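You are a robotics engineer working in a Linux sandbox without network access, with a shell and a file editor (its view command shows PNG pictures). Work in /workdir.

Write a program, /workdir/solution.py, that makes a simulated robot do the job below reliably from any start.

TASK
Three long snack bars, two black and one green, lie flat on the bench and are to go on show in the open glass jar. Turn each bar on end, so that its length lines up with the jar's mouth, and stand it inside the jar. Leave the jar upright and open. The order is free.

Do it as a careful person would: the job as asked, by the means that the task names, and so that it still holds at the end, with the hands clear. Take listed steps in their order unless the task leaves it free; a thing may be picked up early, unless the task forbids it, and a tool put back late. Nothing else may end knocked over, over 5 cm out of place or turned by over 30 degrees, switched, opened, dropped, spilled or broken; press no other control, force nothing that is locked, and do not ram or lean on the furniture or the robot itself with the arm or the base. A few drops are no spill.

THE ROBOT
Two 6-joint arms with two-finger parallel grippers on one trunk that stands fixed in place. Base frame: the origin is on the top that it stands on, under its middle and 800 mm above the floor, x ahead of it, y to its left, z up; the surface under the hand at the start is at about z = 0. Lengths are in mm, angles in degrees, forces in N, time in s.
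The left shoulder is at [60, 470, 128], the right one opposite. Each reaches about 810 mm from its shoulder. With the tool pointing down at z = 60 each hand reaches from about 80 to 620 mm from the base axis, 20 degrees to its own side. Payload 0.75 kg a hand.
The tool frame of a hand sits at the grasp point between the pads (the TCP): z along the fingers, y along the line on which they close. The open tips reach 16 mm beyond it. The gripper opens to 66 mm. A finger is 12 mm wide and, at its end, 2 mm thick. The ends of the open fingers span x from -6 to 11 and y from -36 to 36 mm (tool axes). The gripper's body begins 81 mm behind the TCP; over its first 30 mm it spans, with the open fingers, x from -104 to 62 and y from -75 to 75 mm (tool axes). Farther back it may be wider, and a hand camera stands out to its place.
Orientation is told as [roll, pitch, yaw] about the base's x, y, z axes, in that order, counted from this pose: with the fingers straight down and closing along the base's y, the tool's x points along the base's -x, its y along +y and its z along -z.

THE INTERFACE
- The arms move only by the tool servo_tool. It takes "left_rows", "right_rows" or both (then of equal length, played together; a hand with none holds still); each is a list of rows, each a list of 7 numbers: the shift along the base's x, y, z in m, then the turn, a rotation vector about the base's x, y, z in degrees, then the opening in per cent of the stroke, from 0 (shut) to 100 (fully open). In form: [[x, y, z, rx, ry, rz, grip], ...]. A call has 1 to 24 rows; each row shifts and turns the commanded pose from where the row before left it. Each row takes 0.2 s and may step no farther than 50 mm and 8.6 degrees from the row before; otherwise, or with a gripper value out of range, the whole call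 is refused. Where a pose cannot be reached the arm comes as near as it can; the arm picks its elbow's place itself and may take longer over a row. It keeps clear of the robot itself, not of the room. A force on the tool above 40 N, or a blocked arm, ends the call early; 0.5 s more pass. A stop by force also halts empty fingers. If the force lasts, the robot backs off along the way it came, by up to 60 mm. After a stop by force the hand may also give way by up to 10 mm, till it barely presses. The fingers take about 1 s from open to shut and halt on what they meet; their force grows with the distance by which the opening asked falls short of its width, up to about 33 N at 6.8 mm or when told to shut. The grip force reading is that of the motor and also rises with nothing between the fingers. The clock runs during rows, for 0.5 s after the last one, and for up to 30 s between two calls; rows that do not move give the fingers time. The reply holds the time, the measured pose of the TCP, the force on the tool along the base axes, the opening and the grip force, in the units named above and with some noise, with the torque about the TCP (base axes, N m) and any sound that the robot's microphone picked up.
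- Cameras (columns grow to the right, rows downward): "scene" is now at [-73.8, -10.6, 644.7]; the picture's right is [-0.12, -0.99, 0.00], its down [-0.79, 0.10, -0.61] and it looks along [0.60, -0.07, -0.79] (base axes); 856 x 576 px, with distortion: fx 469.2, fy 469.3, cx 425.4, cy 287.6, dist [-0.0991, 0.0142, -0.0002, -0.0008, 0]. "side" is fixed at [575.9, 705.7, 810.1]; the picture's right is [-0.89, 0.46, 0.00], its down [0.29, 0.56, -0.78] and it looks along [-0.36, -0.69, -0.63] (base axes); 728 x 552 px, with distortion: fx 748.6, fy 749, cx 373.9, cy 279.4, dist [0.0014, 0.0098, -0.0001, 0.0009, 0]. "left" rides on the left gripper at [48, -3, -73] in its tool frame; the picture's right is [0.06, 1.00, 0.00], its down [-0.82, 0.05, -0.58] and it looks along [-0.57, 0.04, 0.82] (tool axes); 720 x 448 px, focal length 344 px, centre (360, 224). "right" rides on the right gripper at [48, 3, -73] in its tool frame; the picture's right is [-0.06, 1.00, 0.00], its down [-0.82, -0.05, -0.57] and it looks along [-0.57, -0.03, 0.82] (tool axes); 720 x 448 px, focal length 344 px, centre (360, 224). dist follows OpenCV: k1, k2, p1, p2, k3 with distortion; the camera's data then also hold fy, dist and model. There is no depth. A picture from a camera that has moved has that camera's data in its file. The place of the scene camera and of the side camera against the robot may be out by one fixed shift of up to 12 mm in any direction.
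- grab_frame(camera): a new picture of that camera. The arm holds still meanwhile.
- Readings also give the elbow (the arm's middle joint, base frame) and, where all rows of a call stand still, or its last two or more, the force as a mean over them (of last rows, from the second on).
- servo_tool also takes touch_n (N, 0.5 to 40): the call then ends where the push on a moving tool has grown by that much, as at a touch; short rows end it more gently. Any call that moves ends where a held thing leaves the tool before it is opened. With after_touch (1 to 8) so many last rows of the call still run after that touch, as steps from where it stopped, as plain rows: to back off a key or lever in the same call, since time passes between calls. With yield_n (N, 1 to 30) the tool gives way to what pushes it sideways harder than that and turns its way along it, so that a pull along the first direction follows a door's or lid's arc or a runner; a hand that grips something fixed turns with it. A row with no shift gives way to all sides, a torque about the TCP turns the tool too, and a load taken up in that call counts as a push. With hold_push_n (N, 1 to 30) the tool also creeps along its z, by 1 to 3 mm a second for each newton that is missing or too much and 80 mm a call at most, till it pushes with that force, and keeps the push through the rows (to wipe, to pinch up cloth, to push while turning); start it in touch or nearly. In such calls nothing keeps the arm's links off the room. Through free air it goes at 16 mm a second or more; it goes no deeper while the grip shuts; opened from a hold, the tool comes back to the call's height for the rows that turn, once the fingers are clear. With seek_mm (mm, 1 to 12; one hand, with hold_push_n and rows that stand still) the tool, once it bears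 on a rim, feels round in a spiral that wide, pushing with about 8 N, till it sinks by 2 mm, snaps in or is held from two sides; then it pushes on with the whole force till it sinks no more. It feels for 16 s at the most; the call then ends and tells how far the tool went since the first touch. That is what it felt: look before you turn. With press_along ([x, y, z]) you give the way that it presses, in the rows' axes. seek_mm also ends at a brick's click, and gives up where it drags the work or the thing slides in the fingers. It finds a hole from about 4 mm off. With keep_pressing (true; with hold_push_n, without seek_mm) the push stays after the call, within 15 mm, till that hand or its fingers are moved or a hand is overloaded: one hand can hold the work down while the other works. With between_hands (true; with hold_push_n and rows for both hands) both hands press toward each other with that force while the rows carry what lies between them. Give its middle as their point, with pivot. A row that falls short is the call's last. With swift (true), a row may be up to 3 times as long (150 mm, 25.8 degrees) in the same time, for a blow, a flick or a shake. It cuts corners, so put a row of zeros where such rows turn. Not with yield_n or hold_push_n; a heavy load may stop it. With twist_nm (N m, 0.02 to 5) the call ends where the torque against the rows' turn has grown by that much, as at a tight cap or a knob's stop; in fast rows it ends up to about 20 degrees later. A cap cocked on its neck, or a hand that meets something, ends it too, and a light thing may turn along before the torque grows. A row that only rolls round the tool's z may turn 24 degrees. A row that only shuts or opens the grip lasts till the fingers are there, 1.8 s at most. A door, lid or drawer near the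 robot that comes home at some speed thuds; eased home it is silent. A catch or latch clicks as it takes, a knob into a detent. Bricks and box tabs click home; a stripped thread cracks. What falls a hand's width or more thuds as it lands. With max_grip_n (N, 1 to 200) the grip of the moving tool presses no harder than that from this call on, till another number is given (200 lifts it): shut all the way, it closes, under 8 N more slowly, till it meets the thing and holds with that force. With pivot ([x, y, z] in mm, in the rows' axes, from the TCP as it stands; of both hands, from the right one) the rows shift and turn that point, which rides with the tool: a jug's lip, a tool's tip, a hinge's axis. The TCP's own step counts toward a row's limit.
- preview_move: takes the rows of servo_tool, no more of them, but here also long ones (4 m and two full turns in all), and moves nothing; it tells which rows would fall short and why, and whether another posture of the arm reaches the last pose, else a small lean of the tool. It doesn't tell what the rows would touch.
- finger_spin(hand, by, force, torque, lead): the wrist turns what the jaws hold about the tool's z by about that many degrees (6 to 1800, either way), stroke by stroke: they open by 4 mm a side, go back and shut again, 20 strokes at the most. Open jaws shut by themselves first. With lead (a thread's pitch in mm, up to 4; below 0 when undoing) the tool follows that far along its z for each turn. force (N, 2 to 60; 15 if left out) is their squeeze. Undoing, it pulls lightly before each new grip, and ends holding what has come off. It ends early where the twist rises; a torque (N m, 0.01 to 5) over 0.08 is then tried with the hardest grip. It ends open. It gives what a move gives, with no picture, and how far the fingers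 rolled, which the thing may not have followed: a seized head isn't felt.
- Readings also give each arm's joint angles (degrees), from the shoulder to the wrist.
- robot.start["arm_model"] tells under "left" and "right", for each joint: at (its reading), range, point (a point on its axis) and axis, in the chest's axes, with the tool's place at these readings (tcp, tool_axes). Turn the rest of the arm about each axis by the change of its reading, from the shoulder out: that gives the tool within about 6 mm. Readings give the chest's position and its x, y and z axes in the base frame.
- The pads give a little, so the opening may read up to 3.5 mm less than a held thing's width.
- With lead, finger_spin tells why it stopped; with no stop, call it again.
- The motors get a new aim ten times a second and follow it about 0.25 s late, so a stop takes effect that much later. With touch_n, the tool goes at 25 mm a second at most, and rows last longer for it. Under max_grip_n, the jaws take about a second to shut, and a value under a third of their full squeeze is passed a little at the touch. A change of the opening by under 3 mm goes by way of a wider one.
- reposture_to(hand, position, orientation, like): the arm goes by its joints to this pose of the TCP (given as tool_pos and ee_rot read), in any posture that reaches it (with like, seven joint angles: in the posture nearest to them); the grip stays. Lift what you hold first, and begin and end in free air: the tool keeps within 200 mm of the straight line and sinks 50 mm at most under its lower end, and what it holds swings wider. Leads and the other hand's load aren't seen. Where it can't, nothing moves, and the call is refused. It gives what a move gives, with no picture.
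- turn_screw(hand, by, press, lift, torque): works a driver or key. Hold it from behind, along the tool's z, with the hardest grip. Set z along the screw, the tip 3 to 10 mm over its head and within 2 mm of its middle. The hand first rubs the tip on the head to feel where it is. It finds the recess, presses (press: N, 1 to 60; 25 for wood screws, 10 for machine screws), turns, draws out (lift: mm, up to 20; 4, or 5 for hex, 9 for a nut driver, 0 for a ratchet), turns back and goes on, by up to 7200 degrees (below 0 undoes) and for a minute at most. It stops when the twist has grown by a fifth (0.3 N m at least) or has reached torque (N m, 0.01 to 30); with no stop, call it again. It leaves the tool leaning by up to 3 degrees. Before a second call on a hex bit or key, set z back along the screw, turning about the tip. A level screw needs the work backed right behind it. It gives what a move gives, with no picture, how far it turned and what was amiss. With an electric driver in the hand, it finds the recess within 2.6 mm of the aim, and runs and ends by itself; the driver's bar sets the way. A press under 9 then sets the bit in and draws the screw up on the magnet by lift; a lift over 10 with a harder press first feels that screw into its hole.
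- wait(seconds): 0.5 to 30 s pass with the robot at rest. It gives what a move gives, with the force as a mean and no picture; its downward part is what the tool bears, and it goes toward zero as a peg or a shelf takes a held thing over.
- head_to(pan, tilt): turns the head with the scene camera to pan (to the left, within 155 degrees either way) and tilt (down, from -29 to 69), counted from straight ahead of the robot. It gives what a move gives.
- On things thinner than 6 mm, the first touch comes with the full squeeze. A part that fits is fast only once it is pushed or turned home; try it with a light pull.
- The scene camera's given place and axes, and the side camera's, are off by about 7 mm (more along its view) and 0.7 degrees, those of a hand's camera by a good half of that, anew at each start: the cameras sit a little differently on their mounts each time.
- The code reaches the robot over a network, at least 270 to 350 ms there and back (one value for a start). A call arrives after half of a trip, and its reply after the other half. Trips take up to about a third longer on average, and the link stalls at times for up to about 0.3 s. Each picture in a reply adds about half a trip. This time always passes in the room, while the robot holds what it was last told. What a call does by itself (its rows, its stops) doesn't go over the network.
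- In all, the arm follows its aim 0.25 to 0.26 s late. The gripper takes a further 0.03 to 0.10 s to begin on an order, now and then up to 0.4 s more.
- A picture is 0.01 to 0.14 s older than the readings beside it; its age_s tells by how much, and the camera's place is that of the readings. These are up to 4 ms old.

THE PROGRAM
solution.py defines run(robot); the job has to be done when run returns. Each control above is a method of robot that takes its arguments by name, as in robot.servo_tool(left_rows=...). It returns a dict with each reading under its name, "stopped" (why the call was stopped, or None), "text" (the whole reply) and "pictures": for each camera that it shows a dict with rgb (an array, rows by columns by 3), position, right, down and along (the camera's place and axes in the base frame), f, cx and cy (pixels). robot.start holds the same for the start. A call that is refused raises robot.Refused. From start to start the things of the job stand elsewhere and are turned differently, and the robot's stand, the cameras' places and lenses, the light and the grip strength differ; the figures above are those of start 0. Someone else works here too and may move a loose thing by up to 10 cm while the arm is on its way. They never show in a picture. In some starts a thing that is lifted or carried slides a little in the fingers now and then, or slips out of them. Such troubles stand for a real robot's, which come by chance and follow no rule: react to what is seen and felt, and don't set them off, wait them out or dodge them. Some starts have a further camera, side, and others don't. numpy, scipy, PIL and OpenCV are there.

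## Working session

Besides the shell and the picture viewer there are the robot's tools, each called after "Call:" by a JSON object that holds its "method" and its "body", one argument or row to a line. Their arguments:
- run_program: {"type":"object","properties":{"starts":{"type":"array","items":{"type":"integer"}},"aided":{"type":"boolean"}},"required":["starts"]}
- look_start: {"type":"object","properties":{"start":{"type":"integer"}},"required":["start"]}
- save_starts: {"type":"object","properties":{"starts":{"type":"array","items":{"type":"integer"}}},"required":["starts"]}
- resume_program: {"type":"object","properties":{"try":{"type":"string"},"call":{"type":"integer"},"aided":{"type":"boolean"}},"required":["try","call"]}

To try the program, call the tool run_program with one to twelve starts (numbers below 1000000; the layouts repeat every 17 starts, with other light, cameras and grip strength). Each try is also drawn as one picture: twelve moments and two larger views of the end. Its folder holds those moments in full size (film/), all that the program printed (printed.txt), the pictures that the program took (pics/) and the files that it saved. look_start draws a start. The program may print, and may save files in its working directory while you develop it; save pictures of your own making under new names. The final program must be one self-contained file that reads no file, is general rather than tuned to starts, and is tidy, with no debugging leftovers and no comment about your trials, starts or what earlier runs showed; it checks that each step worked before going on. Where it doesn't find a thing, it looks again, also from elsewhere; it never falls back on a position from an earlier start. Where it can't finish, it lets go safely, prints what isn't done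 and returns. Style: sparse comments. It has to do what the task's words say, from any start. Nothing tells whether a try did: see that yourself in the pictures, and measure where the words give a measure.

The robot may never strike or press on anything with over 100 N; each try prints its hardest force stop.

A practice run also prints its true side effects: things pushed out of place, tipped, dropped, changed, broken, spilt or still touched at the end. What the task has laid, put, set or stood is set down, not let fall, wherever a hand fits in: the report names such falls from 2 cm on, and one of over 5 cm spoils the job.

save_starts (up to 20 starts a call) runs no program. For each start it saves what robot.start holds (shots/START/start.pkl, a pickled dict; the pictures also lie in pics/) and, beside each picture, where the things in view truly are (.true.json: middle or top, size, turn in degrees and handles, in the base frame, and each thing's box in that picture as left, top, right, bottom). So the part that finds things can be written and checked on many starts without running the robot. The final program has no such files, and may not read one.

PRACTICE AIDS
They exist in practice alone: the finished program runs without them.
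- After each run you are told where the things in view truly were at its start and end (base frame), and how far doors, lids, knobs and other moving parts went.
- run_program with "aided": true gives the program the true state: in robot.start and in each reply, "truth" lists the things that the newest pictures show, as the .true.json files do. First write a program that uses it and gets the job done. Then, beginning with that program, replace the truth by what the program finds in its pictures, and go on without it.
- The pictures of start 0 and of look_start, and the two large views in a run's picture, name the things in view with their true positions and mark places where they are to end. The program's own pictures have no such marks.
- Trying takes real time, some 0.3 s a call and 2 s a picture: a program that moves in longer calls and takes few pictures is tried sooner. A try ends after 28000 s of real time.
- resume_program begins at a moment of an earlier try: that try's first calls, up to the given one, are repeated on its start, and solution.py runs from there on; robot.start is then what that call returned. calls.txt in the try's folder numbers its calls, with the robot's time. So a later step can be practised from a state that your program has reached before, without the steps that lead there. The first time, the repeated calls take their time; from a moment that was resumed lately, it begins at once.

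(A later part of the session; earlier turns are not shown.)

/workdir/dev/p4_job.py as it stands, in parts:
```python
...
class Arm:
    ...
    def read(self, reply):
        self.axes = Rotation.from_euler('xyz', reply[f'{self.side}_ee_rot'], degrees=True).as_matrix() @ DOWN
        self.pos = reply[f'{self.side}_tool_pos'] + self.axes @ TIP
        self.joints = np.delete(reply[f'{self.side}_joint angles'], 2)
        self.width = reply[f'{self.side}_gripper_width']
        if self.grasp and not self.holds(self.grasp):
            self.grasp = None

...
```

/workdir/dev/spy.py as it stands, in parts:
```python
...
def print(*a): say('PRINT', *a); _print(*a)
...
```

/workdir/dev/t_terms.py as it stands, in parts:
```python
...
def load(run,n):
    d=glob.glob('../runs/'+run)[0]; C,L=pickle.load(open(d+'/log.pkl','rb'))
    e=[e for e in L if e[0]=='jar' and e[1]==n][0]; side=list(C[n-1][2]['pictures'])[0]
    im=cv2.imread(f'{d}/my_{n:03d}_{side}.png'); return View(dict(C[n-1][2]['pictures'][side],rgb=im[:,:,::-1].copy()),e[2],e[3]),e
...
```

```bash
cd /workdir; python3 - <<'E'
import cv2,glob,numpy as np,os
for run in sorted(glob.glob('runs/036_*')):
  calls=[l.split()[-1] for l in open(run+'/calls.txt')]
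  again=sum(a==b=='grab_frame' for a,b in zip(calls,calls[1:]))
  v=[(cv2.imread(f).min(2)>252).mean() for f in sorted(glob.glob(f'{run}/pics/*.png')) if 'scene' not in f and 'side' not in f]
  print(run[5:],'back-to-back pictures',again,'burnt max %.2f'%max(v),'|',open(run+'/printed.txt').read().strip()[:70].replace('\n',' / '))
E
```

```text
036_start2017 back-to-back pictures 0 burnt max 0.00 | 
036_start2018 back-to-back pictures 0 burnt max 0.00 | 
036_start2019 back-to-back pictures 0 burnt max 0.00 | 
036_start2020 back-to-back pictures 0 burnt max 0.02 | the left arm stopped: stopped in row 7 (left hand): the held thing lef
036_start2021 back-to-back pictures 15 burnt max 0.44 | the black bar is not seen where it was
036_start2022 back-to-back pictures 0 burnt max 0.00 | 
036_start2023 back-to-back pictures 1 burnt max 0.10 | the black bar is not seen where it was
036_start2024 back-to-back pictures 0 burnt max 0.00 | the left arm stopped: stopped in row 6 (left hand): the held thing lef
036_start2025 back-to-back pictures 0 burnt max 0.00 | the right arm stopped: stopped in row 6 (right hand): the held thing l
036_start2026 back-to-back pictures 0 burnt max 0.00 | the fingers missed the black bar
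```

Call:
{"method": "run_program", "body": {
  "starts": [2027,2028,2029,2030,2031,2032,2033,2034,2035,2036]
}}

```text
start 2027: the program ran to its end; ended at 371 s after 153 calls; force stops 0; side effects: none; picture: runs/037_start2027/film.png
truly, at the start (base frame, mm): sesame bar middle [176.0, -141.0, 10.0], turned 120.0 degrees; glass storage jar middle [320.0, -23.0, 82.0], turned -117.0 degrees; pea stick pack middle [278.0, 184.0, 10.0], turned -151.0 degrees; sesame bar middle [415.0, -388.0, 10.0], turned 76.0 degrees; purple tub lid middle [370.0, 367.0, 64.0], turned -90.0 degrees; green tub lid middle [230.0, 367.0, 64.0], turned -90.0 degrees; stock card middle [586.0, 530.0, 430.0], turned -90.0 degrees; sweet scoop middle [300.0, 502.0, 21.0], turned 2.0 degrees; ink pad middle [606.0, 375.0, 438.0], turned -90.0 degrees; tub with the purple lid middle [370.0, 367.0, 33.0], turned -90.0 degrees; tub with the green lid middle [230.0, 367.0, 33.0], turned -90.0 degrees; tongs middle [326.0, 590.0, 15.0], turned 0.0 degrees; spray bottle middle [440.0, 750.0, 135.0], turned 0.0 degrees; steel mixing bowl middle [580.0, 397.0, 40.0], turned -90.0 degrees; tub with the white lid middle [606.0, 220.0, 463.0], turned -90.0 degrees; white tub lid middle [606.0, 220.0, 494.0], turned -90.0 degrees
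truly, at the end (base frame, mm): sesame bar middle [329.0, -26.0, 67.0], turned -90.0 degrees; glass storage jar middle [319.0, -25.0, 82.0], turned -117.0 degrees; pea stick pack middle [308.0, -23.0, 67.0], turned -93.0 degrees; sesame bar middle [349.0, -24.0, 67.0], turned -90.0 degrees; ink pad middle [606.0, 375.0, 438.0], turned -90.0 degrees; purple tub lid middle [370.0, 367.0, 64.0], turned -90.0 degrees; green tub lid middle [230.0, 367.0, 64.0], turned -90.0 degrees; shop scale middle [370.0, -630.0, 210.0], turned -90.0 degrees; sweet scoop middle [300.0, 502.0, 21.0], turned 2.0 degrees; tub with the purple lid middle [370.0, 367.0, 33.0], turned -90.0 degrees; tub with the green lid middle [230.0, 367.0, 33.0], turned -90.0 degrees; tongs middle [326.0, 590.0, 15.0], turned 0.0 degrees; shop scale tare button middle [226.0, -690.0, 64.0], slid to -0.0 (shut 0.0, open 2.0); tub with the white lid middle [606.0, 220.0, 463.0], turned -90.0 degrees; spray bottle middle [440.0, 750.0, 135.0], turned 0.0 degrees; white tub lid middle [606.0, 220.0, 494.0], turned -90.0 degrees
truly, parts that move: shop scale tare button slides from 0 (shut) to 2 (open) mm: -0 at the start, -0 to -0 on the way, -0 at the end; top drawer slides from 0 (shut) to 695 (open) mm: 0 at the start, 0 to 0 on the way, 0 at the end; spray bottle trigger turns from 0 (shut) to 20 (open) degrees: -0 at the start, -0 to -0 on the way, -0 at the end; second drawer slides from 0 (shut) to 695 (open) mm: 0 at the start, 0 to 0 on the way, 0 at the end
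the green bar is not seen where it was

start 2028: the program ran to its end; ended at 339 s after 151 calls; force stops 0; side effects: none; picture: runs/037_start2028/film.png
truly, at the start (base frame, mm): sesame bar middle [351.0, -113.0, 10.0], turned 156.0 degrees; glass storage jar middle [191.0, -20.0, 82.0], turned -6.0 degrees; pea stick pack middle [369.0, 246.0, 10.0], turned -70.0 degrees; sesame bar middle [407.0, -261.0, 10.0], turned -168.0 degrees; purple tub lid middle [370.0, 412.0, 64.0], turned -90.0 degrees; green tub lid middle [230.0, 412.0, 64.0], turned -90.0 degrees; ink pad middle [606.0, 425.0, 438.0], turned -90.0 degrees; tub with the purple lid middle [370.0, 412.0, 33.0], turned -90.0 degrees; tub with the green lid middle [230.0, 412.0, 33.0], turned -90.0 degrees; sweet scoop middle [300.0, 547.0, 21.0], turned 2.0 degrees; tongs middle [326.0, 640.0, 15.0], turned 0.0 degrees; tub with the white lid middle [606.0, 270.0, 463.0], turned -90.0 degrees; steel mixing bowl middle [580.0, 442.0, 40.0], turned -90.0 degrees; white tub lid middle [606.0, 270.0, 494.0], turned -90.0 degrees; spray bottle middle [440.0, 800.0, 135.0], turned 0.0 degrees
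truly, at the end (base frame, mm): sesame bar middle [179.0, -18.0, 66.0], turned -36.0 degrees; glass storage jar middle [188.0, -15.0, 82.0], turned -7.0 degrees; pea stick pack middle [173.0, -40.0, 66.0], turned -36.0 degrees; sesame bar middle [209.0, -22.0, 66.0], turned -45.0 degrees; ink pad middle [606.0, 425.0, 438.0], turned -90.0 degrees; purple tub lid middle [370.0, 412.0, 64.0], turned -90.0 degrees; green tub lid middle [230.0, 412.0, 64.0], turned -90.0 degrees; shop scale middle [370.0, -580.0, 210.0], turned -90.0 degrees; tub with the purple lid middle [370.0, 412.0, 33.0], turned -90.0 degrees; tub with the green lid middle [230.0, 412.0, 33.0], turned -90.0 degrees; sweet scoop middle [300.0, 547.0, 21.0], turned 2.0 degrees; shop scale tare button middle [226.0, -640.0, 64.0], slid to -0.0 (shut 0.0, open 2.0); tongs middle [326.0, 640.0, 15.0], turned 0.0 degrees; tub with the white lid middle [606.0, 270.0, 463.0], turned -90.0 degrees; white tub lid middle [606.0, 270.0, 494.0], turned -90.0 degrees; steel mixing bowl middle [580.0, 442.0, 40.0], turned -90.0 degrees
truly, parts that move: shop scale tare button slides from 0 (shut) to 2 (open) mm: -0 at the start, -0 to -0 on the way, -0 at the end; top drawer slides from 0 (shut) to 695 (open) mm: 0 at the start, 0 to 0 on the way, 0 at the end

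start 2029: the program ran to its end; ended at 300 s after 127 calls; force stops 0; side effects: none; picture: runs/037_start2029/film.png
truly, at the start (base frame, mm): sesame bar middle [96.0, -187.0, 10.0], turned 89.0 degrees; glass storage jar middle [237.0, -28.0, 82.0], turned 117.0 degrees; pea stick pack middle [186.0, 197.0, 10.0], turned 6.0 degrees; sesame bar middle [460.0, -295.0, 10.0], turned 82.0 degrees; purple tub lid middle [370.0, 377.0, 64.0], turned -90.0 degrees; green tub lid middle [230.0, 377.0, 64.0], turned -90.0 degrees; stock card middle [586.0, 530.0, 430.0], turned -90.0 degrees; spray bottle trigger middle [403.0, 750.0, 225.0], turned to -0.0 degrees (shut 0.0, open 20.0); sweet scoop middle [300.0, 512.0, 21.0], turned 2.0 degrees; ink pad middle [606.0, 375.0, 438.0], turned -90.0 degrees; tub with the purple lid middle [370.0, 377.0, 33.0], turned -90.0 degrees; tub with the green lid middle [230.0, 377.0, 33.0], turned -90.0 degrees; tongs middle [326.0, 590.0, 15.0], turned 0.0 degrees; spray bottle middle [440.0, 750.0, 135.0], turned 0.0 degrees; steel mixing bowl middle [580.0, 407.0, 40.0], turned -90.0 degrees; tub with the white lid middle [606.0, 220.0, 463.0], turned -90.0 degrees
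truly, at the end (base frame, mm): sesame bar middle [243.0, -32.0, 66.0], turned 84.0 degrees; glass storage jar middle [236.0, -31.0, 82.0], turned 117.0 degrees; pea stick pack middle [221.0, -36.0, 65.0], turned 84.0 degrees; sesame bar middle [264.0, -34.0, 66.0], turned -96.0 degrees; stock card middle [586.0, 530.0, 430.0], turned -90.0 degrees; ink pad middle [606.0, 375.0, 438.0], turned -90.0 degrees; purple tub lid middle [370.0, 377.0, 64.0], turned -90.0 degrees; green tub lid middle [230.0, 377.0, 64.0], turned -90.0 degrees; shop scale middle [370.0, -630.0, 210.0], turned -90.0 degrees; spray bottle trigger middle [403.0, 750.0, 225.0], turned to -0.0 degrees (shut 0.0, open 20.0); sweet scoop middle [300.0, 512.0, 21.0], turned 2.0 degrees; tub with the purple lid middle [370.0, 377.0, 33.0], turned -90.0 degrees; tub with the green lid middle [230.0, 377.0, 33.0], turned -90.0 degrees; tongs middle [326.0, 590.0, 15.0], turned 0.0 degrees; shop scale tare button middle [226.0, -690.0, 64.0], slid to -0.0 (shut 0.0, open 2.0); tub with the white lid middle [606.0, 220.0, 463.0], turned -90.0 degrees
truly, parts that move: spray bottle trigger turns from 0 (shut) to 20 (open) degrees: -0 at the start, -0 to -0 on the way, -0 at the end; shop scale tare button slides from 0 (shut) to 2 (open) mm: -0 at the start, -0 to -0 on the way, -0 at the end; top drawer slides from 0 (shut) to 695 (open) mm: 0 at the start, 0 to 0 on the way, 0 at the end; second drawer slides from 0 (shut) to 695 (open) mm: 0 at the start, 0 to 0 on the way, 0 at the end

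start 2030: the program ran to its end; ended at 997 s after 341 calls; force stops 0; side effects: jar tipped; tub green was pushed out of place; jar was pushed out of place; jar was dropped, not set down; picture: runs/037_start2030/film.png
truly, at the start (base frame, mm): sesame bar middle [302.0, -176.0, 10.0], turned -82.0 degrees; glass storage jar middle [347.0, -39.0, 82.0], turned -15.0 degrees; pea stick pack middle [301.0, 180.0, 10.0], turned -45.0 degrees; sesame bar middle [322.0, -255.0, 10.0], turned 104.0 degrees; ink pad middle [606.0, 475.0, 438.0], turned -90.0 degrees; purple tub lid middle [370.0, 354.0, 64.0], turned -90.0 degrees; green tub lid middle [230.0, 354.0, 64.0], turned -90.0 degrees; sweet scoop middle [300.0, 489.0, 21.0], turned 2.0 degrees; stock card middle [586.0, 630.0, 430.0], turned -90.0 degrees; tub with the purple lid middle [370.0, 354.0, 33.0], turned -90.0 degrees; tub with the green lid middle [230.0, 354.0, 33.0], turned -90.0 degrees; tub with the white lid middle [606.0, 320.0, 463.0], turned -90.0 degrees; tongs middle [326.0, 690.0, 15.0], turned 0.0 degrees; spray bottle trigger middle [404.0, 850.0, 225.0], turned to -0.0 degrees (shut 0.0, open 20.0); shop scale middle [370.0, -530.0, 210.0], turned -90.0 degrees; steel mixing bowl middle [580.0, 384.0, 40.0], turned -90.0 degrees
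truly, at the end (base frame, mm): 
truly, parts that move: spray bottle trigger turns from 0 (shut) to 20 (open) degrees: -0 at the start, -0 to -0 on the way, -0 at the end; shop scale tare button slides from 0 (shut) to 2 (open) mm: -0 at the start, -0 to -0 on the way, -0 at the end; power key of the label printer slides from 0 (shut) to 2 (open) mm: -0 at the start, -0 to -0 on the way, -0 at the end; top drawer slides from 0 (shut) to 695 (open) mm: 0 at the start, 0 to 0 on the way, 0 at the end; lid of the label printer turns from 0 (shut) to 105 (open) degrees: -0 at the start, -0 to -0 on the way, -0 at the end
the green bar is not to be seen in the jar
the right arm stopped: stopped in row 4 (right hand): the held thing left the tool; the commanded pose is now the measured one
the jar is not seen where it was
the left arm stopped: stopped in row 4 (left hand): the held thing left the tool; the commanded pose is now the measured one
the jar is not seen where it was
the jar is not seen where it was
the jar is not seen where it was
the left arm stopped: stopped in row 11 (left hand): the held thing left the tool; the commanded pose is now the measured one
the jar is not seen where it was
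the jar is not seen where it was
the jar is not seen where it was
the jar is not seen where it was
the jar is not seen where it was
the jar is not seen where it was
the jar is not seen where it was
the jar is not seen where it was
the jar is not seen where it was
the jar is not seen where it was
the jar is not seen where it was
the left arm stopped: stopped in row 10 (left hand): the held thing left the tool; the commanded pose is now the measured one
no way was found to take a bar
no way was found to take a bar
no way was found to take a bar
Not done: these bars are not in the jar: black, green

start 2031: the program ran to its end; ended at 462 s after 189 calls; force stops 0; side effects: none; picture: runs/037_start2031/film.png
truly, at the start (base frame, mm): sesame bar middle [148.0, -268.0, 10.0], turned -167.0 degrees; glass storage jar middle [263.0, -160.0, 82.0], turned 127.0 degrees; pea stick pack middle [245.0, 13.0, 10.0], turned 156.0 degrees; sesame bar middle [432.0, -349.0, 10.0], turned -98.0 degrees; stock card middle [586.0, 530.0, 430.0], turned -90.0 degrees; spray bottle trigger middle [403.0, 750.0, 225.0], turned to -0.0 degrees (shut 0.0, open 20.0); sweet scoop middle [300.0, 396.0, 21.0], turned 2.0 degrees; ink pad middle [606.0, 375.0, 438.0], turned -90.0 degrees; tongs middle [326.0, 590.0, 15.0], turned 0.0 degrees; purple tub lid middle [370.0, 261.0, 64.0], turned -90.0 degrees; green tub lid middle [230.0, 261.0, 64.0], turned -90.0 degrees; tub with the purple lid middle [370.0, 261.0, 33.0], turned -90.0 degrees; tub with the green lid middle [230.0, 261.0, 33.0], turned -90.0 degrees; spray bottle middle [440.0, 750.0, 135.0], turned 0.0 degrees; tub with the white lid middle [606.0, 220.0, 463.0], turned -90.0 degrees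; white tub lid middle [606.0, 220.0, 494.0], turned -90.0 degrees
truly, at the end (base frame, mm): sesame bar middle [293.0, -165.0, 67.0], turned -90.0 degrees; glass storage jar middle [262.0, -165.0, 82.0], turned 127.0 degrees; pea stick pack middle [252.0, -162.0, 67.0], turned -90.0 degrees; sesame bar middle [272.0, -167.0, 67.0], turned 90.0 degrees; stock card middle [586.0, 530.0, 430.0], turned -90.0 degrees; ink pad middle [606.0, 375.0, 438.0], turned -90.0 degrees; shop scale middle [370.0, -630.0, 210.0], turned -90.0 degrees; spray bottle trigger middle [403.0, 750.0, 225.0], turned to -0.0 degrees (shut 0.0, open 20.0); sweet scoop middle [300.0, 396.0, 21.0], turned 2.0 degrees; shop scale tare button middle [226.0, -690.0, 64.0], slid to -0.0 (shut 0.0, open 2.0); purple tub lid middle [370.0, 261.0, 64.0], turned -90.0 degrees; tongs middle [326.0, 590.0, 15.0], turned 0.0 degrees; green tub lid middle [230.0, 261.0, 64.0], turned -90.0 degrees; tub with the white lid middle [606.0, 220.0, 463.0], turned -90.0 degrees; tub with the purple lid middle [370.0, 261.0, 33.0], turned -90.0 degrees; tub with the green lid middle [230.0, 261.0, 33.0], turned -90.0 degrees
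truly, parts that move: spray bottle trigger turns from 0 (shut) to 20 (open) degrees: -0 at the start, -0 to -0 on the way, -0 at the end; shop scale tare button slides from 0 (shut) to 2 (open) mm: -0 at the start, -0 to -0 on the way, -0 at the end
the right arm stopped: stopped in row 6 (right hand): the held thing left the tool; the commanded pose is now the measured one
the black bar is not seen where it was

start 2032: the program ran to its end; ended at 300 s after 128 calls; force stops 0; side effects: none; picture: runs/037_start2032/film.png
truly, at the start (base frame, mm): sesame bar middle [187.0, -222.0, 10.0], turned 98.0 degrees; glass storage jar middle [213.0, -105.0, 82.0], turned 18.0 degrees; pea stick pack middle [394.0, 85.0, 10.0], turned 110.0 degrees; sesame bar middle [390.0, -298.0, 10.0], turned -86.0 degrees; ink pad middle [606.0, 425.0, 438.0], turned -90.0 degrees; sweet scoop middle [300.0, 413.0, 21.0], turned 2.0 degrees; stock card middle [586.0, 580.0, 430.0], turned -90.0 degrees; purple tub lid middle [370.0, 278.0, 64.0], turned -90.0 degrees; green tub lid middle [230.0, 278.0, 64.0], turned -90.0 degrees; tongs middle [326.0, 640.0, 15.0], turned 0.0 degrees; tub with the purple lid middle [370.0, 278.0, 33.0], turned -90.0 degrees; tub with the green lid middle [230.0, 278.0, 33.0], turned -90.0 degrees; tub with the white lid middle [606.0, 270.0, 463.0], turned -90.0 degrees; shop scale middle [370.0, -580.0, 210.0], turned -90.0 degrees; white tub lid middle [606.0, 270.0, 494.0], turned -90.0 degrees; spray bottle middle [440.0, 800.0, 135.0], turned 0.0 degrees
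truly, at the end (base frame, mm): sesame bar middle [220.0, -106.0, 66.0], turned -92.0 degrees; glass storage jar middle [211.0, -106.0, 82.0], turned 17.0 degrees; pea stick pack middle [199.0, -108.0, 66.0], turned -92.0 degrees; sesame bar middle [240.0, -107.0, 66.0], turned 88.0 degrees; shop scale middle [370.0, -580.0, 210.0], turned -90.0 degrees; shop scale tare button middle [226.0, -640.0, 64.0], slid to -0.0 (shut 0.0, open 2.0); sweet scoop middle [300.0, 413.0, 21.0], turned 2.0 degrees; purple tub lid middle [370.0, 278.0, 64.0], turned -90.0 degrees; green tub lid middle [230.0, 278.0, 64.0], turned -90.0 degrees; tongs middle [326.0, 640.0, 15.0], turned 0.0 degrees; tub with the purple lid middle [370.0, 278.0, 33.0], turned -90.0 degrees; tub with the green lid middle [230.0, 278.0, 33.0], turned -90.0 degrees; spray bottle middle [440.0, 800.0, 135.0], turned 0.0 degrees
truly, parts that move: shop scale tare button slides from 0 (shut) to 2 (open) mm: -0 at the start, -0 to -0 on the way, -0 at the end; spray bottle trigger turns from 0 (shut) to 20 (open) degrees: -0 at the start, -0 to -0 on the way, -0 at the end

start 2033: the program ran to its end; ended at 420 s after 171 calls; force stops 0; side effects: none; picture: runs/037_start2033/film.png
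truly, at the start (base frame, mm): sesame bar middle [80.0, 109.0, 10.0], turned 112.0 degrees; glass storage jar middle [148.0, 265.0, 82.0], turned -168.0 degrees; pea stick pack middle [241.0, 458.0, 10.0], turned -37.0 degrees; sesame bar middle [412.0, 42.0, 10.0], turned -8.0 degrees; power key of the label printer middle [280.0, -482.0, 89.0], slid to -0.0 (shut 0.0, open 2.0); green sweets key of the label printer middle [280.0, -520.0, 89.0], slid to -0.0 (shut 0.0, open 2.0); lid of the label printer middle [374.0, -520.0, 92.0], turned to -0.0 degrees (shut 0.0, open 105.0); purple sweets key of the label printer middle [280.0, -558.0, 89.0], slid to -0.0 (shut 0.0, open 2.0); label printer middle [323.0, -520.0, 44.0], turned -90.0 degrees; shop scale tare button middle [226.0, -290.0, 64.0], slid to -0.0 (shut 0.0, open 2.0); shop scale middle [370.0, -230.0, 210.0], turned -90.0 degrees; label printer cord middle [609.0, -571.0, 24.0]
truly, at the end (base frame, mm): sesame bar middle [140.0, 241.0, 66.0], turned -15.0 degrees; glass storage jar middle [148.0, 269.0, 82.0], turned -169.0 degrees; pea stick pack middle [163.0, 278.0, 66.0], turned -26.0 degrees; sesame bar middle [143.0, 262.0, 66.0], turned 165.0 degrees; power key of the label printer middle [280.0, -482.0, 89.0], slid to -0.0 (shut 0.0, open 2.0); green sweets key of the label printer middle [280.0, -520.0, 89.0], slid to -0.0 (shut 0.0, open 2.0); lid of the label printer middle [374.0, -520.0, 92.0], turned to -0.0 degrees (shut 0.0, open 105.0); purple sweets key of the label printer middle [280.0, -558.0, 89.0], slid to -0.0 (shut 0.0, open 2.0); label printer middle [323.0, -520.0, 44.0], turned -90.0 degrees; shop scale tare button middle [226.0, -290.0, 64.0], slid to -0.0 (shut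 0.0, open 2.0); shop scale middle [370.0, -230.0, 210.0], turned -90.0 degrees; purple tub lid middle [319.0, 730.0, 64.0], turned -90.0 degrees; green tub lid middle [179.0, 730.0, 64.0], turned -90.0 degrees; tub with the purple lid middle [319.0, 730.0, 33.0], turned -90.0 degrees; tub with the green lid middle [179.0, 730.0, 33.0], turned -90.0 degrees; lid middle [550.0, 320.0, 13.0], turned -90.0 degrees
truly, parts that move: power key of the label printer slides from 0 (shut) to 2 (open) mm: -0 at the start, -0 to -0 on the way, -0 at the end; green sweets key of the label printer slides from 0 (shut) to 2 (open) mm: -0 at the start, -0 to -0 on the way, -0 at the end; lid of the label printer turns from 0 (shut) to 105 (open) degrees: -0 at the start, -0 to -0 on the way, -0 at the end; purple sweets key of the label printer slides from 0 (shut) to 2 (open) mm: -0 at the start, -0 to -0 on the way, -0 at the end; shop scale tare button slides from 0 (shut) to 2 (open) mm: -0 at the start, -0 to -0 on the way, -0 at the end; left bench cupboard door turns from 0 (shut) to 108 (open) degrees: 0 at the start, 0 to 0 on the way, 0 at the end
the black bar is not seen where it was

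start 2034: the program ran to its end; ended at 680 s after 260 calls; force stops 0; side effects: none; picture: runs/037_start2034/film.png
truly, at the start (base frame, mm): sesame bar middle [220.0, -351.0, 10.0], turned -57.0 degrees; glass storage jar middle [308.0, -126.0, 82.0], turned 72.0 degrees; pea stick pack middle [121.0, 29.0, 10.0], turned 171.0 degrees; sesame bar middle [395.0, -422.0, 10.0], turned 65.0 degrees; spray bottle trigger middle [403.0, 700.0, 225.0], turned to -0.0 degrees (shut 0.0, open 20.0); stock card middle [586.0, 480.0, 430.0], turned -90.0 degrees; purple tub lid middle [370.0, 322.0, 64.0], turned -90.0 degrees; green tub lid middle [230.0, 322.0, 64.0], turned -90.0 degrees; sweet scoop middle [300.0, 457.0, 21.0], turned 2.0 degrees; tongs middle [326.0, 540.0, 15.0], turned 0.0 degrees; ink pad middle [606.0, 325.0, 438.0], turned -90.0 degrees; tub with the purple lid middle [370.0, 322.0, 33.0], turned -90.0 degrees; tub with the green lid middle [230.0, 322.0, 33.0], turned -90.0 degrees; spray bottle middle [440.0, 700.0, 135.0], turned 0.0 degrees; rubber stamp middle [606.0, 630.0, 469.0], turned -90.0 degrees; steel mixing bowl middle [580.0, 352.0, 40.0], turned -90.0 degrees
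truly, at the end (base frame, mm): sesame bar middle [336.0, -126.0, 67.0], turned -86.0 degrees; glass storage jar middle [306.0, -129.0, 82.0], turned 73.0 degrees; pea stick pack middle [315.0, -129.0, 67.0], turned -86.0 degrees; sesame bar middle [294.0, -131.0, 67.0], turned 94.0 degrees; spray bottle trigger middle [403.0, 700.0, 225.0], turned to -0.0 degrees (shut 0.0, open 20.0); stock card middle [586.0, 480.0, 430.0], turned -90.0 degrees; ink pad middle [606.0, 325.0, 438.0], turned -90.0 degrees; purple tub lid middle [370.0, 322.0, 64.0], turned -90.0 degrees; green tub lid middle [230.0, 322.0, 64.0], turned -90.0 degrees; shop scale middle [370.0, -680.0, 210.0], turned -90.0 degrees; sweet scoop middle [300.0, 457.0, 21.0], turned 2.0 degrees; rubber stamp middle [606.0, 630.0, 469.0], turned -90.0 degrees; tongs middle [326.0, 540.0, 15.0], turned 0.0 degrees; tub with the purple lid middle [370.0, 322.0, 33.0], turned -90.0 degrees; tub with the green lid middle [230.0, 322.0, 33.0], turned -90.0 degrees; spray bottle middle [440.0, 700.0, 135.0], turned 0.0 degrees
truly, parts that move: spray bottle trigger turns from 0 (shut) to 20 (open) degrees: -0 at the start, -0 to -0 on the way, -0 at the end
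the right arm stopped: stopped in row 6 (right hand): the held thing left the tool; the commanded pose is now the measured one
the right arm stopped: stopped in row 6 (right hand): the held thing left the tool; the commanded pose is now the measured one
the black bar is not seen where it was
the black bar is not seen where it was
the right arm stopped: stopped in row 6 (right hand): the held thing left the tool; the commanded pose is now the measured one
the right arm stopped: stopped in row 6 (right hand): the held thing left the tool; the commanded pose is now the measured one

start 2035: the program ran to its end; ended at 331 s after 135 calls; force stops 0; side effects: none; picture: runs/037_start2035/film.png
truly, at the start (base frame, mm): sesame bar middle [187.0, -281.0, 10.0], turned -164.0 degrees; glass storage jar middle [389.0, -143.0, 82.0], turned -52.0 degrees; pea stick pack middle [291.0, 61.0, 10.0], turned 128.0 degrees; sesame bar middle [283.0, -399.0, 10.0], turned 66.0 degrees; stock card middle [586.0, 480.0, 430.0], turned -90.0 degrees; tongs middle [326.0, 540.0, 15.0], turned 0.0 degrees; sweet scoop middle [300.0, 339.0, 21.0], turned 2.0 degrees; ink pad middle [606.0, 325.0, 438.0], turned -90.0 degrees; spray bottle middle [440.0, 700.0, 135.0], turned 0.0 degrees; rubber stamp middle [606.0, 630.0, 469.0], turned -90.0 degrees; purple tub lid middle [370.0, 204.0, 64.0], turned -90.0 degrees; green tub lid middle [230.0, 204.0, 64.0], turned -90.0 degrees; shop scale middle [370.0, -680.0, 210.0], turned -90.0 degrees; tub with the purple lid middle [370.0, 204.0, 33.0], turned -90.0 degrees; tub with the green lid middle [230.0, 204.0, 33.0], turned -90.0 degrees; shop scale tare button middle [226.0, -740.0, 64.0], slid to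 -0.0 (shut 0.0, open 2.0)
truly, at the end (base frame, mm): sesame bar middle [396.0, -144.0, 67.0], turned 87.0 degrees; glass storage jar middle [386.0, -144.0, 82.0], turned -56.0 degrees; pea stick pack middle [416.0, -145.0, 67.0], turned -93.0 degrees; sesame bar middle [378.0, -167.0, 67.0], turned -87.0 degrees; stock card middle [586.0, 480.0, 430.0], turned -90.0 degrees; tongs middle [326.0, 540.0, 15.0], turned 0.0 degrees; sweet scoop middle [300.0, 339.0, 21.0], turned 2.0 degrees; ink pad middle [606.0, 325.0, 438.0], turned -90.0 degrees; shop scale middle [370.0, -680.0, 210.0], turned -90.0 degrees; spray bottle middle [440.0, 700.0, 135.0], turned 0.0 degrees; rubber stamp middle [606.0, 630.0, 469.0], turned -90.0 degrees; green tub lid middle [230.0, 204.0, 64.0], turned -90.0 degrees; purple tub lid middle [370.0, 204.0, 64.0], turned -90.0 degrees; tub with the green lid middle [230.0, 204.0, 33.0], turned -90.0 degrees; tub with the purple lid middle [370.0, 204.0, 33.0], turned -90.0 degrees; top drawer middle [240.0, 498.0, -112.0], slid to 0.0 (shut 0.0, open 695.0)
truly, parts that move: shop scale tare button slides from 0 (shut) to 2 (open) mm: -0 at the start, -0 to -0 on the way, -0 at the end; top drawer slides from 0 (shut) to 695 (open) mm: 0 at the start, 0 to 0 on the way, 0 at the end; spray bottle trigger turns from 0 (shut) to 20 (open) degrees: -0 at the start, -0 to -0 on the way, -0 at the end
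the right arm stopped: stopped in row 6 (right hand): the held thing left the tool; the commanded pose is now the measured one

start 2036: the program ran to its end; ended at 477 s after 186 calls; force stops 0; side effects: none; picture: runs/037_start2036/film.png
truly, at the start (base frame, mm): sesame bar middle [171.0, -284.0, 10.0], turned 113.0 degrees; glass storage jar middle [300.0, -205.0, 82.0], turned 91.0 degrees; pea stick pack middle [300.0, 10.0, 10.0], turned 116.0 degrees; sesame bar middle [487.0, -381.0, 10.0], turned -123.0 degrees; stock card middle [586.0, 530.0, 430.0], turned -90.0 degrees; spray bottle trigger middle [403.0, 750.0, 225.0], turned to -0.0 degrees (shut 0.0, open 20.0); ink pad middle [606.0, 375.0, 438.0], turned -90.0 degrees; sweet scoop middle [300.0, 363.0, 21.0], turned 2.0 degrees; tongs middle [326.0, 590.0, 15.0], turned 0.0 degrees; purple tub lid middle [370.0, 228.0, 64.0], turned -90.0 degrees; green tub lid middle [230.0, 228.0, 64.0], turned -90.0 degrees; spray bottle middle [440.0, 750.0, 135.0], turned 0.0 degrees; rubber stamp middle [606.0, 680.0, 469.0], turned -90.0 degrees; tub with the purple lid middle [370.0, 228.0, 33.0], turned -90.0 degrees; tub with the green lid middle [230.0, 228.0, 33.0], turned -90.0 degrees; tub with the white lid middle [606.0, 220.0, 463.0], turned -90.0 degrees
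truly, at the end (base frame, mm): sesame bar middle [305.0, -209.0, 66.0], turned -98.0 degrees; glass storage jar middle [297.0, -209.0, 82.0], turned 90.0 degrees; pea stick pack middle [325.0, -214.0, 66.0], turned -98.0 degrees; sesame bar middle [284.0, -210.0, 66.0], turned 85.0 degrees; stock card middle [586.0, 530.0, 430.0], turned -90.0 degrees; spray bottle trigger middle [403.0, 750.0, 225.0], turned to -0.0 degrees (shut 0.0, open 20.0); shop scale middle [370.0, -630.0, 210.0], turned -90.0 degrees; ink pad middle [606.0, 375.0, 438.0], turned -90.0 degrees; sweet scoop middle [300.0, 363.0, 21.0], turned 2.0 degrees; tongs middle [326.0, 590.0, 15.0], turned 0.0 degrees; purple tub lid middle [370.0, 228.0, 64.0], turned -90.0 degrees; green tub lid middle [230.0, 228.0, 64.0], turned -90.0 degrees; shop scale tare button middle [226.0, -690.0, 64.0], slid to -0.0 (shut 0.0, open 2.0); spray bottle middle [440.0, 750.0, 135.0], turned 0.0 degrees; rubber stamp middle [606.0, 680.0, 469.0], turned -90.0 degrees; tub with the purple lid middle [370.0, 228.0, 33.0], turned -90.0 degrees
truly, parts that move: spray bottle trigger turns from 0 (shut) to 20 (open) degrees: -0 at the start, -0 to -0 on the way, -0 at the end; shop scale tare button slides from 0 (shut) to 2 (open) mm: -0 at the start, -0 to -0 on the way, -0 at the end
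the green bar is not seen where it was
the right arm stopped: stopped in row 6 (right hand): the held thing left the tool; the commanded pose is now the measured one
the right arm stopped: stopped in row 1 (right hand): the held thing left the tool; the commanded pose is now the measured one
```

```bash
cd /workdir; cmp solution.py dev/final_v3.py && echo same; python3 - <<'E'
import cv2,glob,numpy as np,os
fs=sorted(f for f in glob.glob('runs/037_start2030/pics/*.png') if '000' not in os.path.basename(f))
print(len(fs))
ims=[]
for f in fs[:42]:
    im=cv2.resize(cv2.imread(f),(280,175),interpolation=cv2.INTER_AREA)
    cv2.putText(im,os.path.basename(f)[:-4],(3,14),0,0.5,(0,0,255),1)
    ims.append(im)
while len(ims)%7: ims.append(0*ims[0])
cv2.imwrite('/tmp/sheet.png',np.vstack([np.hstack(ims[i:i+7]) for i in range(0,len(ims),7)]))
E
```

```text
same
84
```

View /tmp/sheet.png

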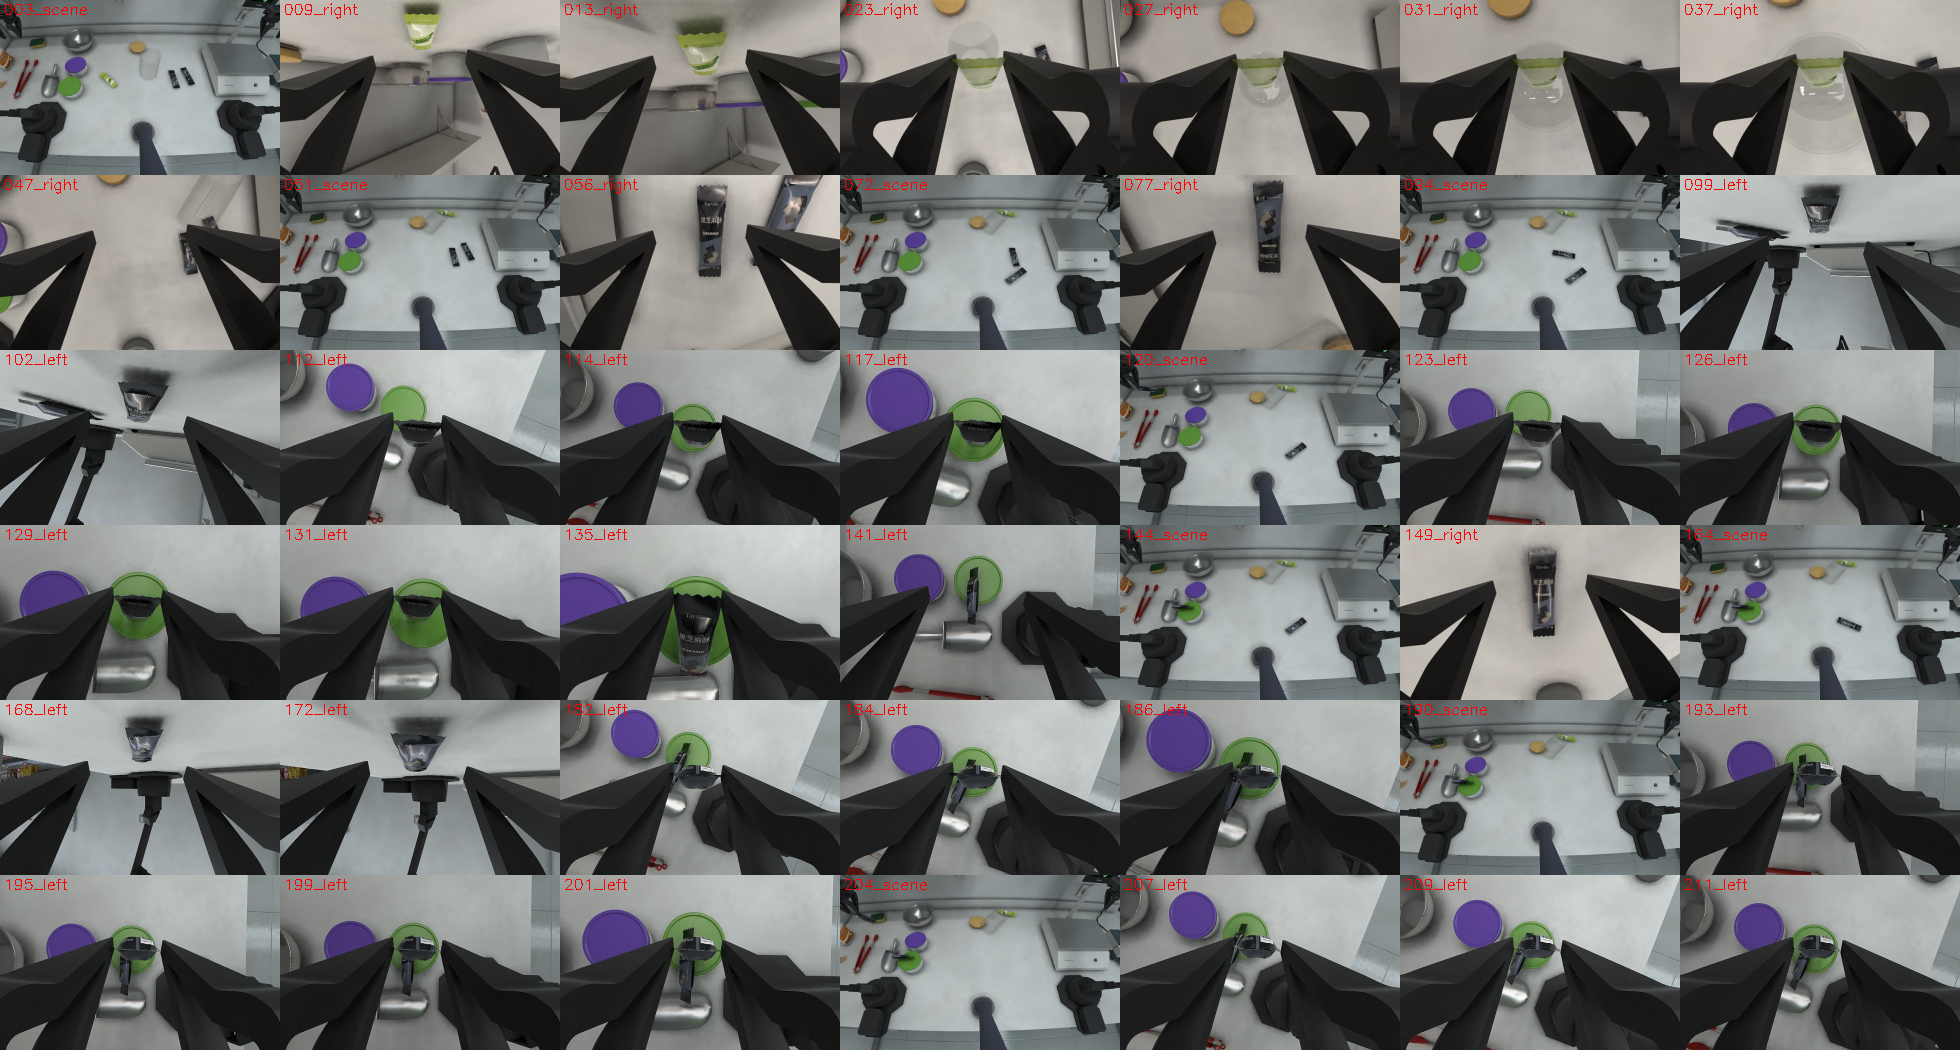

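```bash
cd /workdir; sed -n 14,42p runs/037_start2030/calls.txt | tr '\n' ';'; echo; ls runs/037_start2030/film; for n in 023 027 031 037 047; do python3 -c "
import json;j=json.load(open('runs/037_start2030/pics/${n}_right.json'));print('$n',j['position'],j['along'],j['right'])"; done; python3 - <<'E'
import cv2,numpy as np
ims=[cv2.imread(f'runs/037_start2030/pics/{n}_right.png') for n in ('023','031','037','047')]
ims=[np.clip((im.astype(float)-120)*2.5+30,0,255).astype(np.uint8) for im in ims]
cv2.imwrite('/tmp/a.png',np.vstack([np.hstack(ims[:2]),np.hstack(ims[2:])]))
E
sed -n 60,120p dev/spy.py
```

```text
14 34.5 s servo_tool;15 40.5 s servo_tool;16 41.7 s servo_tool;17 43.1 s servo_tool;18 43.4 s grab_frame;19 49.1 s servo_tool;20 50.2 s servo_tool;21 50.5 s grab_frame;22 56.1 s servo_tool;23 57.3 s servo_tool;24 57.7 s grab_frame;25 61.9 s servo_tool;26 62.9 s servo_tool;27 64.0 s servo_tool;28 65.0 s servo_tool;29 65.3 s grab_frame;30 69.2 s servo_tool;31 71.3 s servo_tool;32 77.1 s servo_tool;33 78.9 s servo_tool;34 81.2 s servo_tool;35 82.7 s servo_tool;36 83.0 s grab_frame;37 91.0 s servo_tool;38 92.7 s servo_tool;39 93.0 s grab_frame;40 102.7 s servo_tool;41 105.4 s servo_tool;42 107.3 s servo_tool;
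00_0s.png
01_56s.png
02_111s.png
03_176s.png
04_277s.png
05_411s.png
06_513s.png
07_646s.png
08_736s.png
09_843s.png
10_965s.png
11_997s.png
023 [271.7, -42.0, 414.8] [-0.0239, 0.0302, -0.9993] [-0.0467, -0.9985, -0.029]
027 [323.5, -25.0, 393.2] [0.029, 0.0382, -0.9988] [-0.0435, -0.9982, -0.0395]
031 [351.9, -37.8, 309.6] [-0.0581, 0.0749, -0.9955] [-0.0559, -0.9959, -0.0716]
037 [362.1, -42.3, 271.4] [-0.1039, 0.087, -0.9907] [-0.0532, -0.9953, -0.0819]
047 [275.8, -33.5, 398.4] [-0.0443, 0.0481, -0.9979] [-0.0508, -0.9976, -0.0458]
def _grip(r, arm, opening):
    if 30 < opening < 42: say('  released from', injar(STATE['axes']) if 'axes' in STATE else '')
    if opening < 50: say('  grip', opening, arm.width, arm.pos, CALLS[-1][2][arm.side + '_force'])
G = globals()
spy(G, 'fit_bar', _bar); spy(G, 'fit_rim', _jar); spy(G, 'fit_lean', lambda r, *a: say('  lean', rotvec(r[0]), round(r[1], 2))); spy(G, 'contents', lambda r, *a: say('  contents', {k: round(float(v), 3) for k, v in r.items()})); spy(Job, 'survey', _survey); spy(Arm, 'settle', _settle); spy(Arm, 'grip', _grip)
spy(G, 'fit_droop', lambda r, *a: say('  droop', round(float(r), 1)))
spy(G, 'find_jar', lambda r, v: say('  find_jar', r[0], round(r[1], 2)))
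spy(G, 'find_bars', lambda r, v, h: say('  find_bars', [(round(float(q), 2), b.colour[0], b.centre[:2].round().tolist()) for q, b in r if q > .45]))
spy(Job, 'take', before=lambda job, arm, bar, A, g: say('TAKE', arm.side, bar.colour, bar.centre[:2].round(), round(float(azimuth(A[:, 0]))), *(() if g.end_on else (g.along, g.tilt, g.opening))))
spy(Job, 'drag', before=lambda job, arm, bar, A, g, sh: say('DRAG', arm.side, bar.colour, bar.centre[:2].round(), round(float(azimuth(A[:, 0]))), g.along, g.tilt, rotvec(g.poses.axes[0] @ DOWN), sh))
spy(Job, 'lay', before=lambda job, arm, c, a: say('LAY', c, round(float(azimuth(a[:, 0])))))
spy(Job, 'stand', before=lambda job, arm: say('STAND', arm.side, job.stack))
_run = run
def run(robot):
    t = time.time()
    try: _run(Spy(robot))
    except Exception: say(traceback.format_exc()); raise
    finally:
        say('END real', round(time.time() - t), 'sim', [c[2]['time_s'] for c in CALLS if 'time_s' in c[2]][-1:])
        pickle.dump((CALLS, LOG), open('log.pkl', 'wb'))
```

View /tmp/a.png

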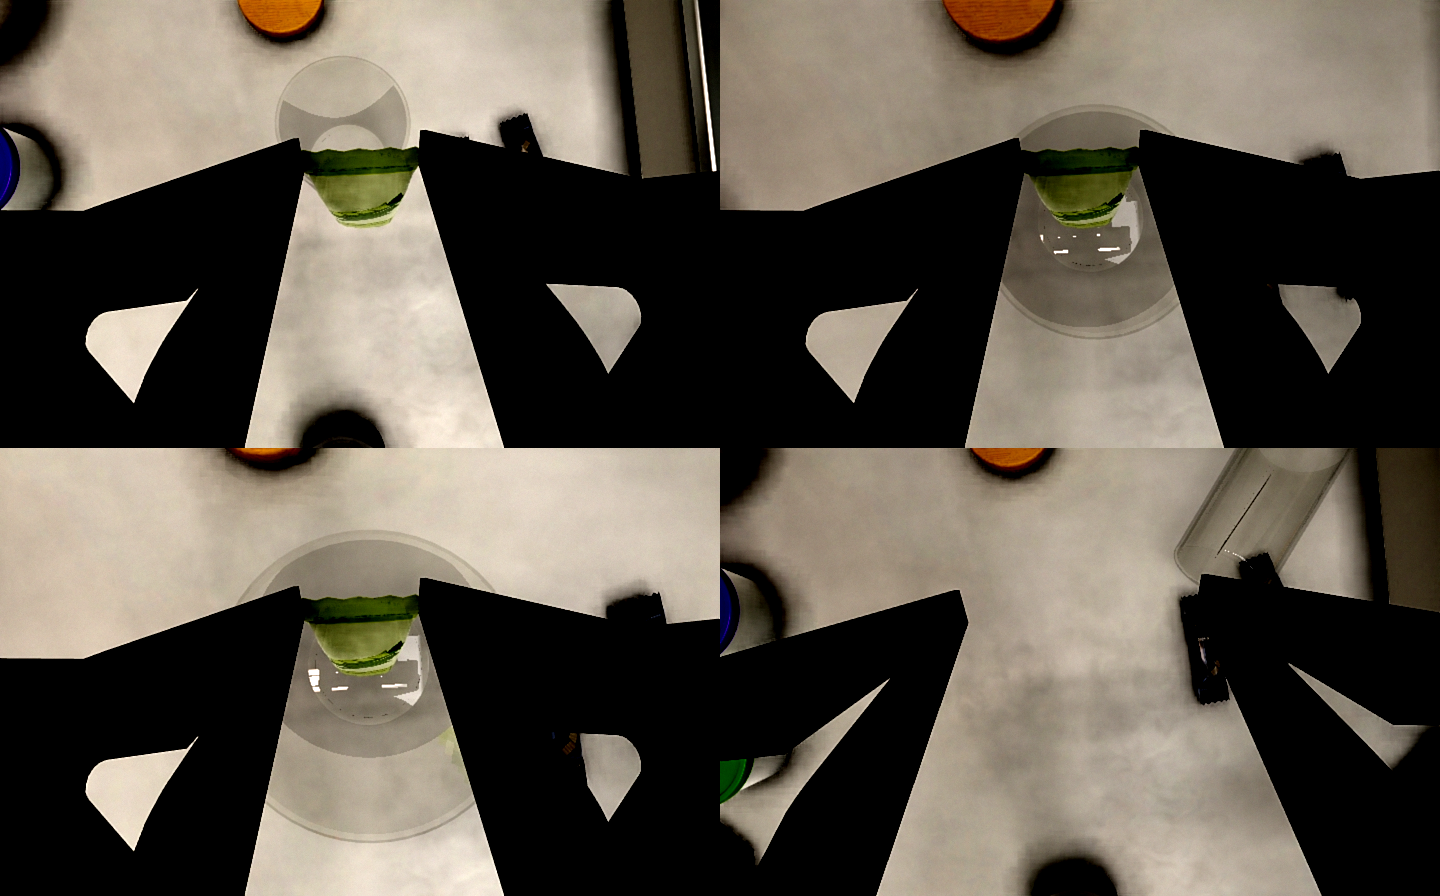

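```bash
cd /workdir; ls runs/037_start2030/pics | grep 000; cat > solution.py <<'E'
import numpy as np
def run(robot):
    r = robot.start
    for k in ('right_tool_pos', 'right_ee_rot', 'right_force', 'right_moment', 'right_gripper_width', 'right_grasp_force', 'right_joint angles', 'stopped'):
        print(k, r.get(k))
    print(r.get('text', '')[:200].replace('\n', ' | '))
    for cam in ('scene', 'right'):
        r = robot.grab_frame(camera=cam)
    for t in r['truth']:
        if t['name'][:3] in ('gla', 'pea'):
            print({k: t[k] for k in ('name', 'centre', 'yaw', 'tilt') if k in t})
E
```

```text
000_left.json
000_left.png
000_right.json
000_right.png
000_scene.json
000_scene.png
000_side.json
000_side.png
```

Call:
{"method": "resume_program", "body": {
  "try": "037_start2030",
  "call": 31,
  "aided": true
}}

```text
start 2030: the program ran to its end; ended at 71 s after 2 calls; force stops 0; side effects: pea is still touched; jar is still touched; picture: runs/038_start2030/film.png
truly, at the start (base frame, mm): sesame bar middle [302.0, -176.0, 10.0], turned -82.0 degrees; glass storage jar middle [347.0, -39.0, 82.0], turned -15.0 degrees; pea stick pack middle [301.0, 180.0, 10.0], turned -45.0 degrees; sesame bar middle [322.0, -255.0, 10.0], turned 104.0 degrees; ink pad middle [606.0, 475.0, 438.0], turned -90.0 degrees; purple tub lid middle [370.0, 354.0, 64.0], turned -90.0 degrees; green tub lid middle [230.0, 354.0, 64.0], turned -90.0 degrees; sweet scoop middle [300.0, 489.0, 21.0], turned 2.0 degrees; stock card middle [586.0, 630.0, 430.0], turned -90.0 degrees; tub with the purple lid middle [370.0, 354.0, 33.0], turned -90.0 degrees; tub with the green lid middle [230.0, 354.0, 33.0], turned -90.0 degrees; tub with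 the white lid middle [606.0, 320.0, 463.0], turned -90.0 degrees; tongs middle [326.0, 690.0, 15.0], turned 0.0 degrees; spray bottle trigger middle [404.0, 850.0, 225.0], turned to -0.0 degrees (shut 0.0, open 20.0); shop scale middle [370.0, -530.0, 210.0], turned -90.0 degrees; steel mixing bowl middle [580.0, 384.0, 40.0], turned -90.0 degrees
truly, at the end (base frame, mm): sesame bar middle [302.0, -176.0, 10.0], turned -82.0 degrees; glass storage jar middle [347.0, -39.0, 82.0], turned -15.0 degrees; pea stick pack middle [369.0, -38.0, 78.0], turned 89.0 degrees; sesame bar middle [322.0, -255.0, 10.0], turned 104.0 degrees; lid middle [550.0, 20.0, 13.0], turned -90.0 degrees; ink pad middle [606.0, 475.0, 438.0], turned -90.0 degrees; purple tub lid middle [370.0, 354.0, 64.0], turned -90.0 degrees; green tub lid middle [230.0, 354.0, 64.0], turned -90.0 degrees; sweet scoop middle [300.0, 489.0, 21.0], turned 2.0 degrees; stock card middle [586.0, 630.0, 430.0], turned -90.0 degrees; tub with the purple lid middle [370.0, 354.0, 33.0], turned -90.0 degrees; tub with the green lid middle [230.0, 354.0, 33.0], turned -90.0 degrees; tub with the white lid middle [606.0, 320.0, 463.0], turned -90.0 degrees; tongs middle [326.0, 690.0, 15.0], turned 0.0 degrees; spray bottle trigger middle [404.0, 850.0, 225.0], turned to -0.0 degrees (shut 0.0, open 20.0); steel mixing bowl middle [580.0, 384.0, 40.0], turned -90.0 degrees
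truly, parts that move: spray bottle trigger turns from 0 (shut) to 20 (open) degrees: -0 at the start, -0 to -0 on the way, -0 at the end; shop scale tare button slides from 0 (shut) to 2 (open) mm: -0 at the start, -0 to -0 on the way, -0 at the end
right_tool_pos [364.4, -36.0, 135.1]
right_ee_rot [-3.1, 27.5, 178.3]
right_force [0.6, 3.2, 7.8]
right_moment [-0.2, 0.32, -0.11]
right_gripper_width 33.1
right_grasp_force 15.3
right_joint angles [63.6, 25.3, 0.0, 76.6, -26.0, 65.1, -107.2]
stopped None
time_s: 69.4 | left_tool_pos: [301.1, 469.2, 347.8] | left_ee_rot: [0.1, 0.4, 0.0] | left_force: [-0.2, 0.2, -0.5] | left_moment: [-0.03, 0.02, 0.0] | left_gripper_width: 66.1 | left_grasp_force: 0.1 | left_joint a
{'name': 'glass storage jar', 'centre': [347.0, -39.0, 82.0], 'yaw': -15.0, 'tilt': 0}
{'name': 'pea stick pack', 'centre': [369.0, -38.0, 78.0], 'yaw': 89.0, 'tilt': 77}
```

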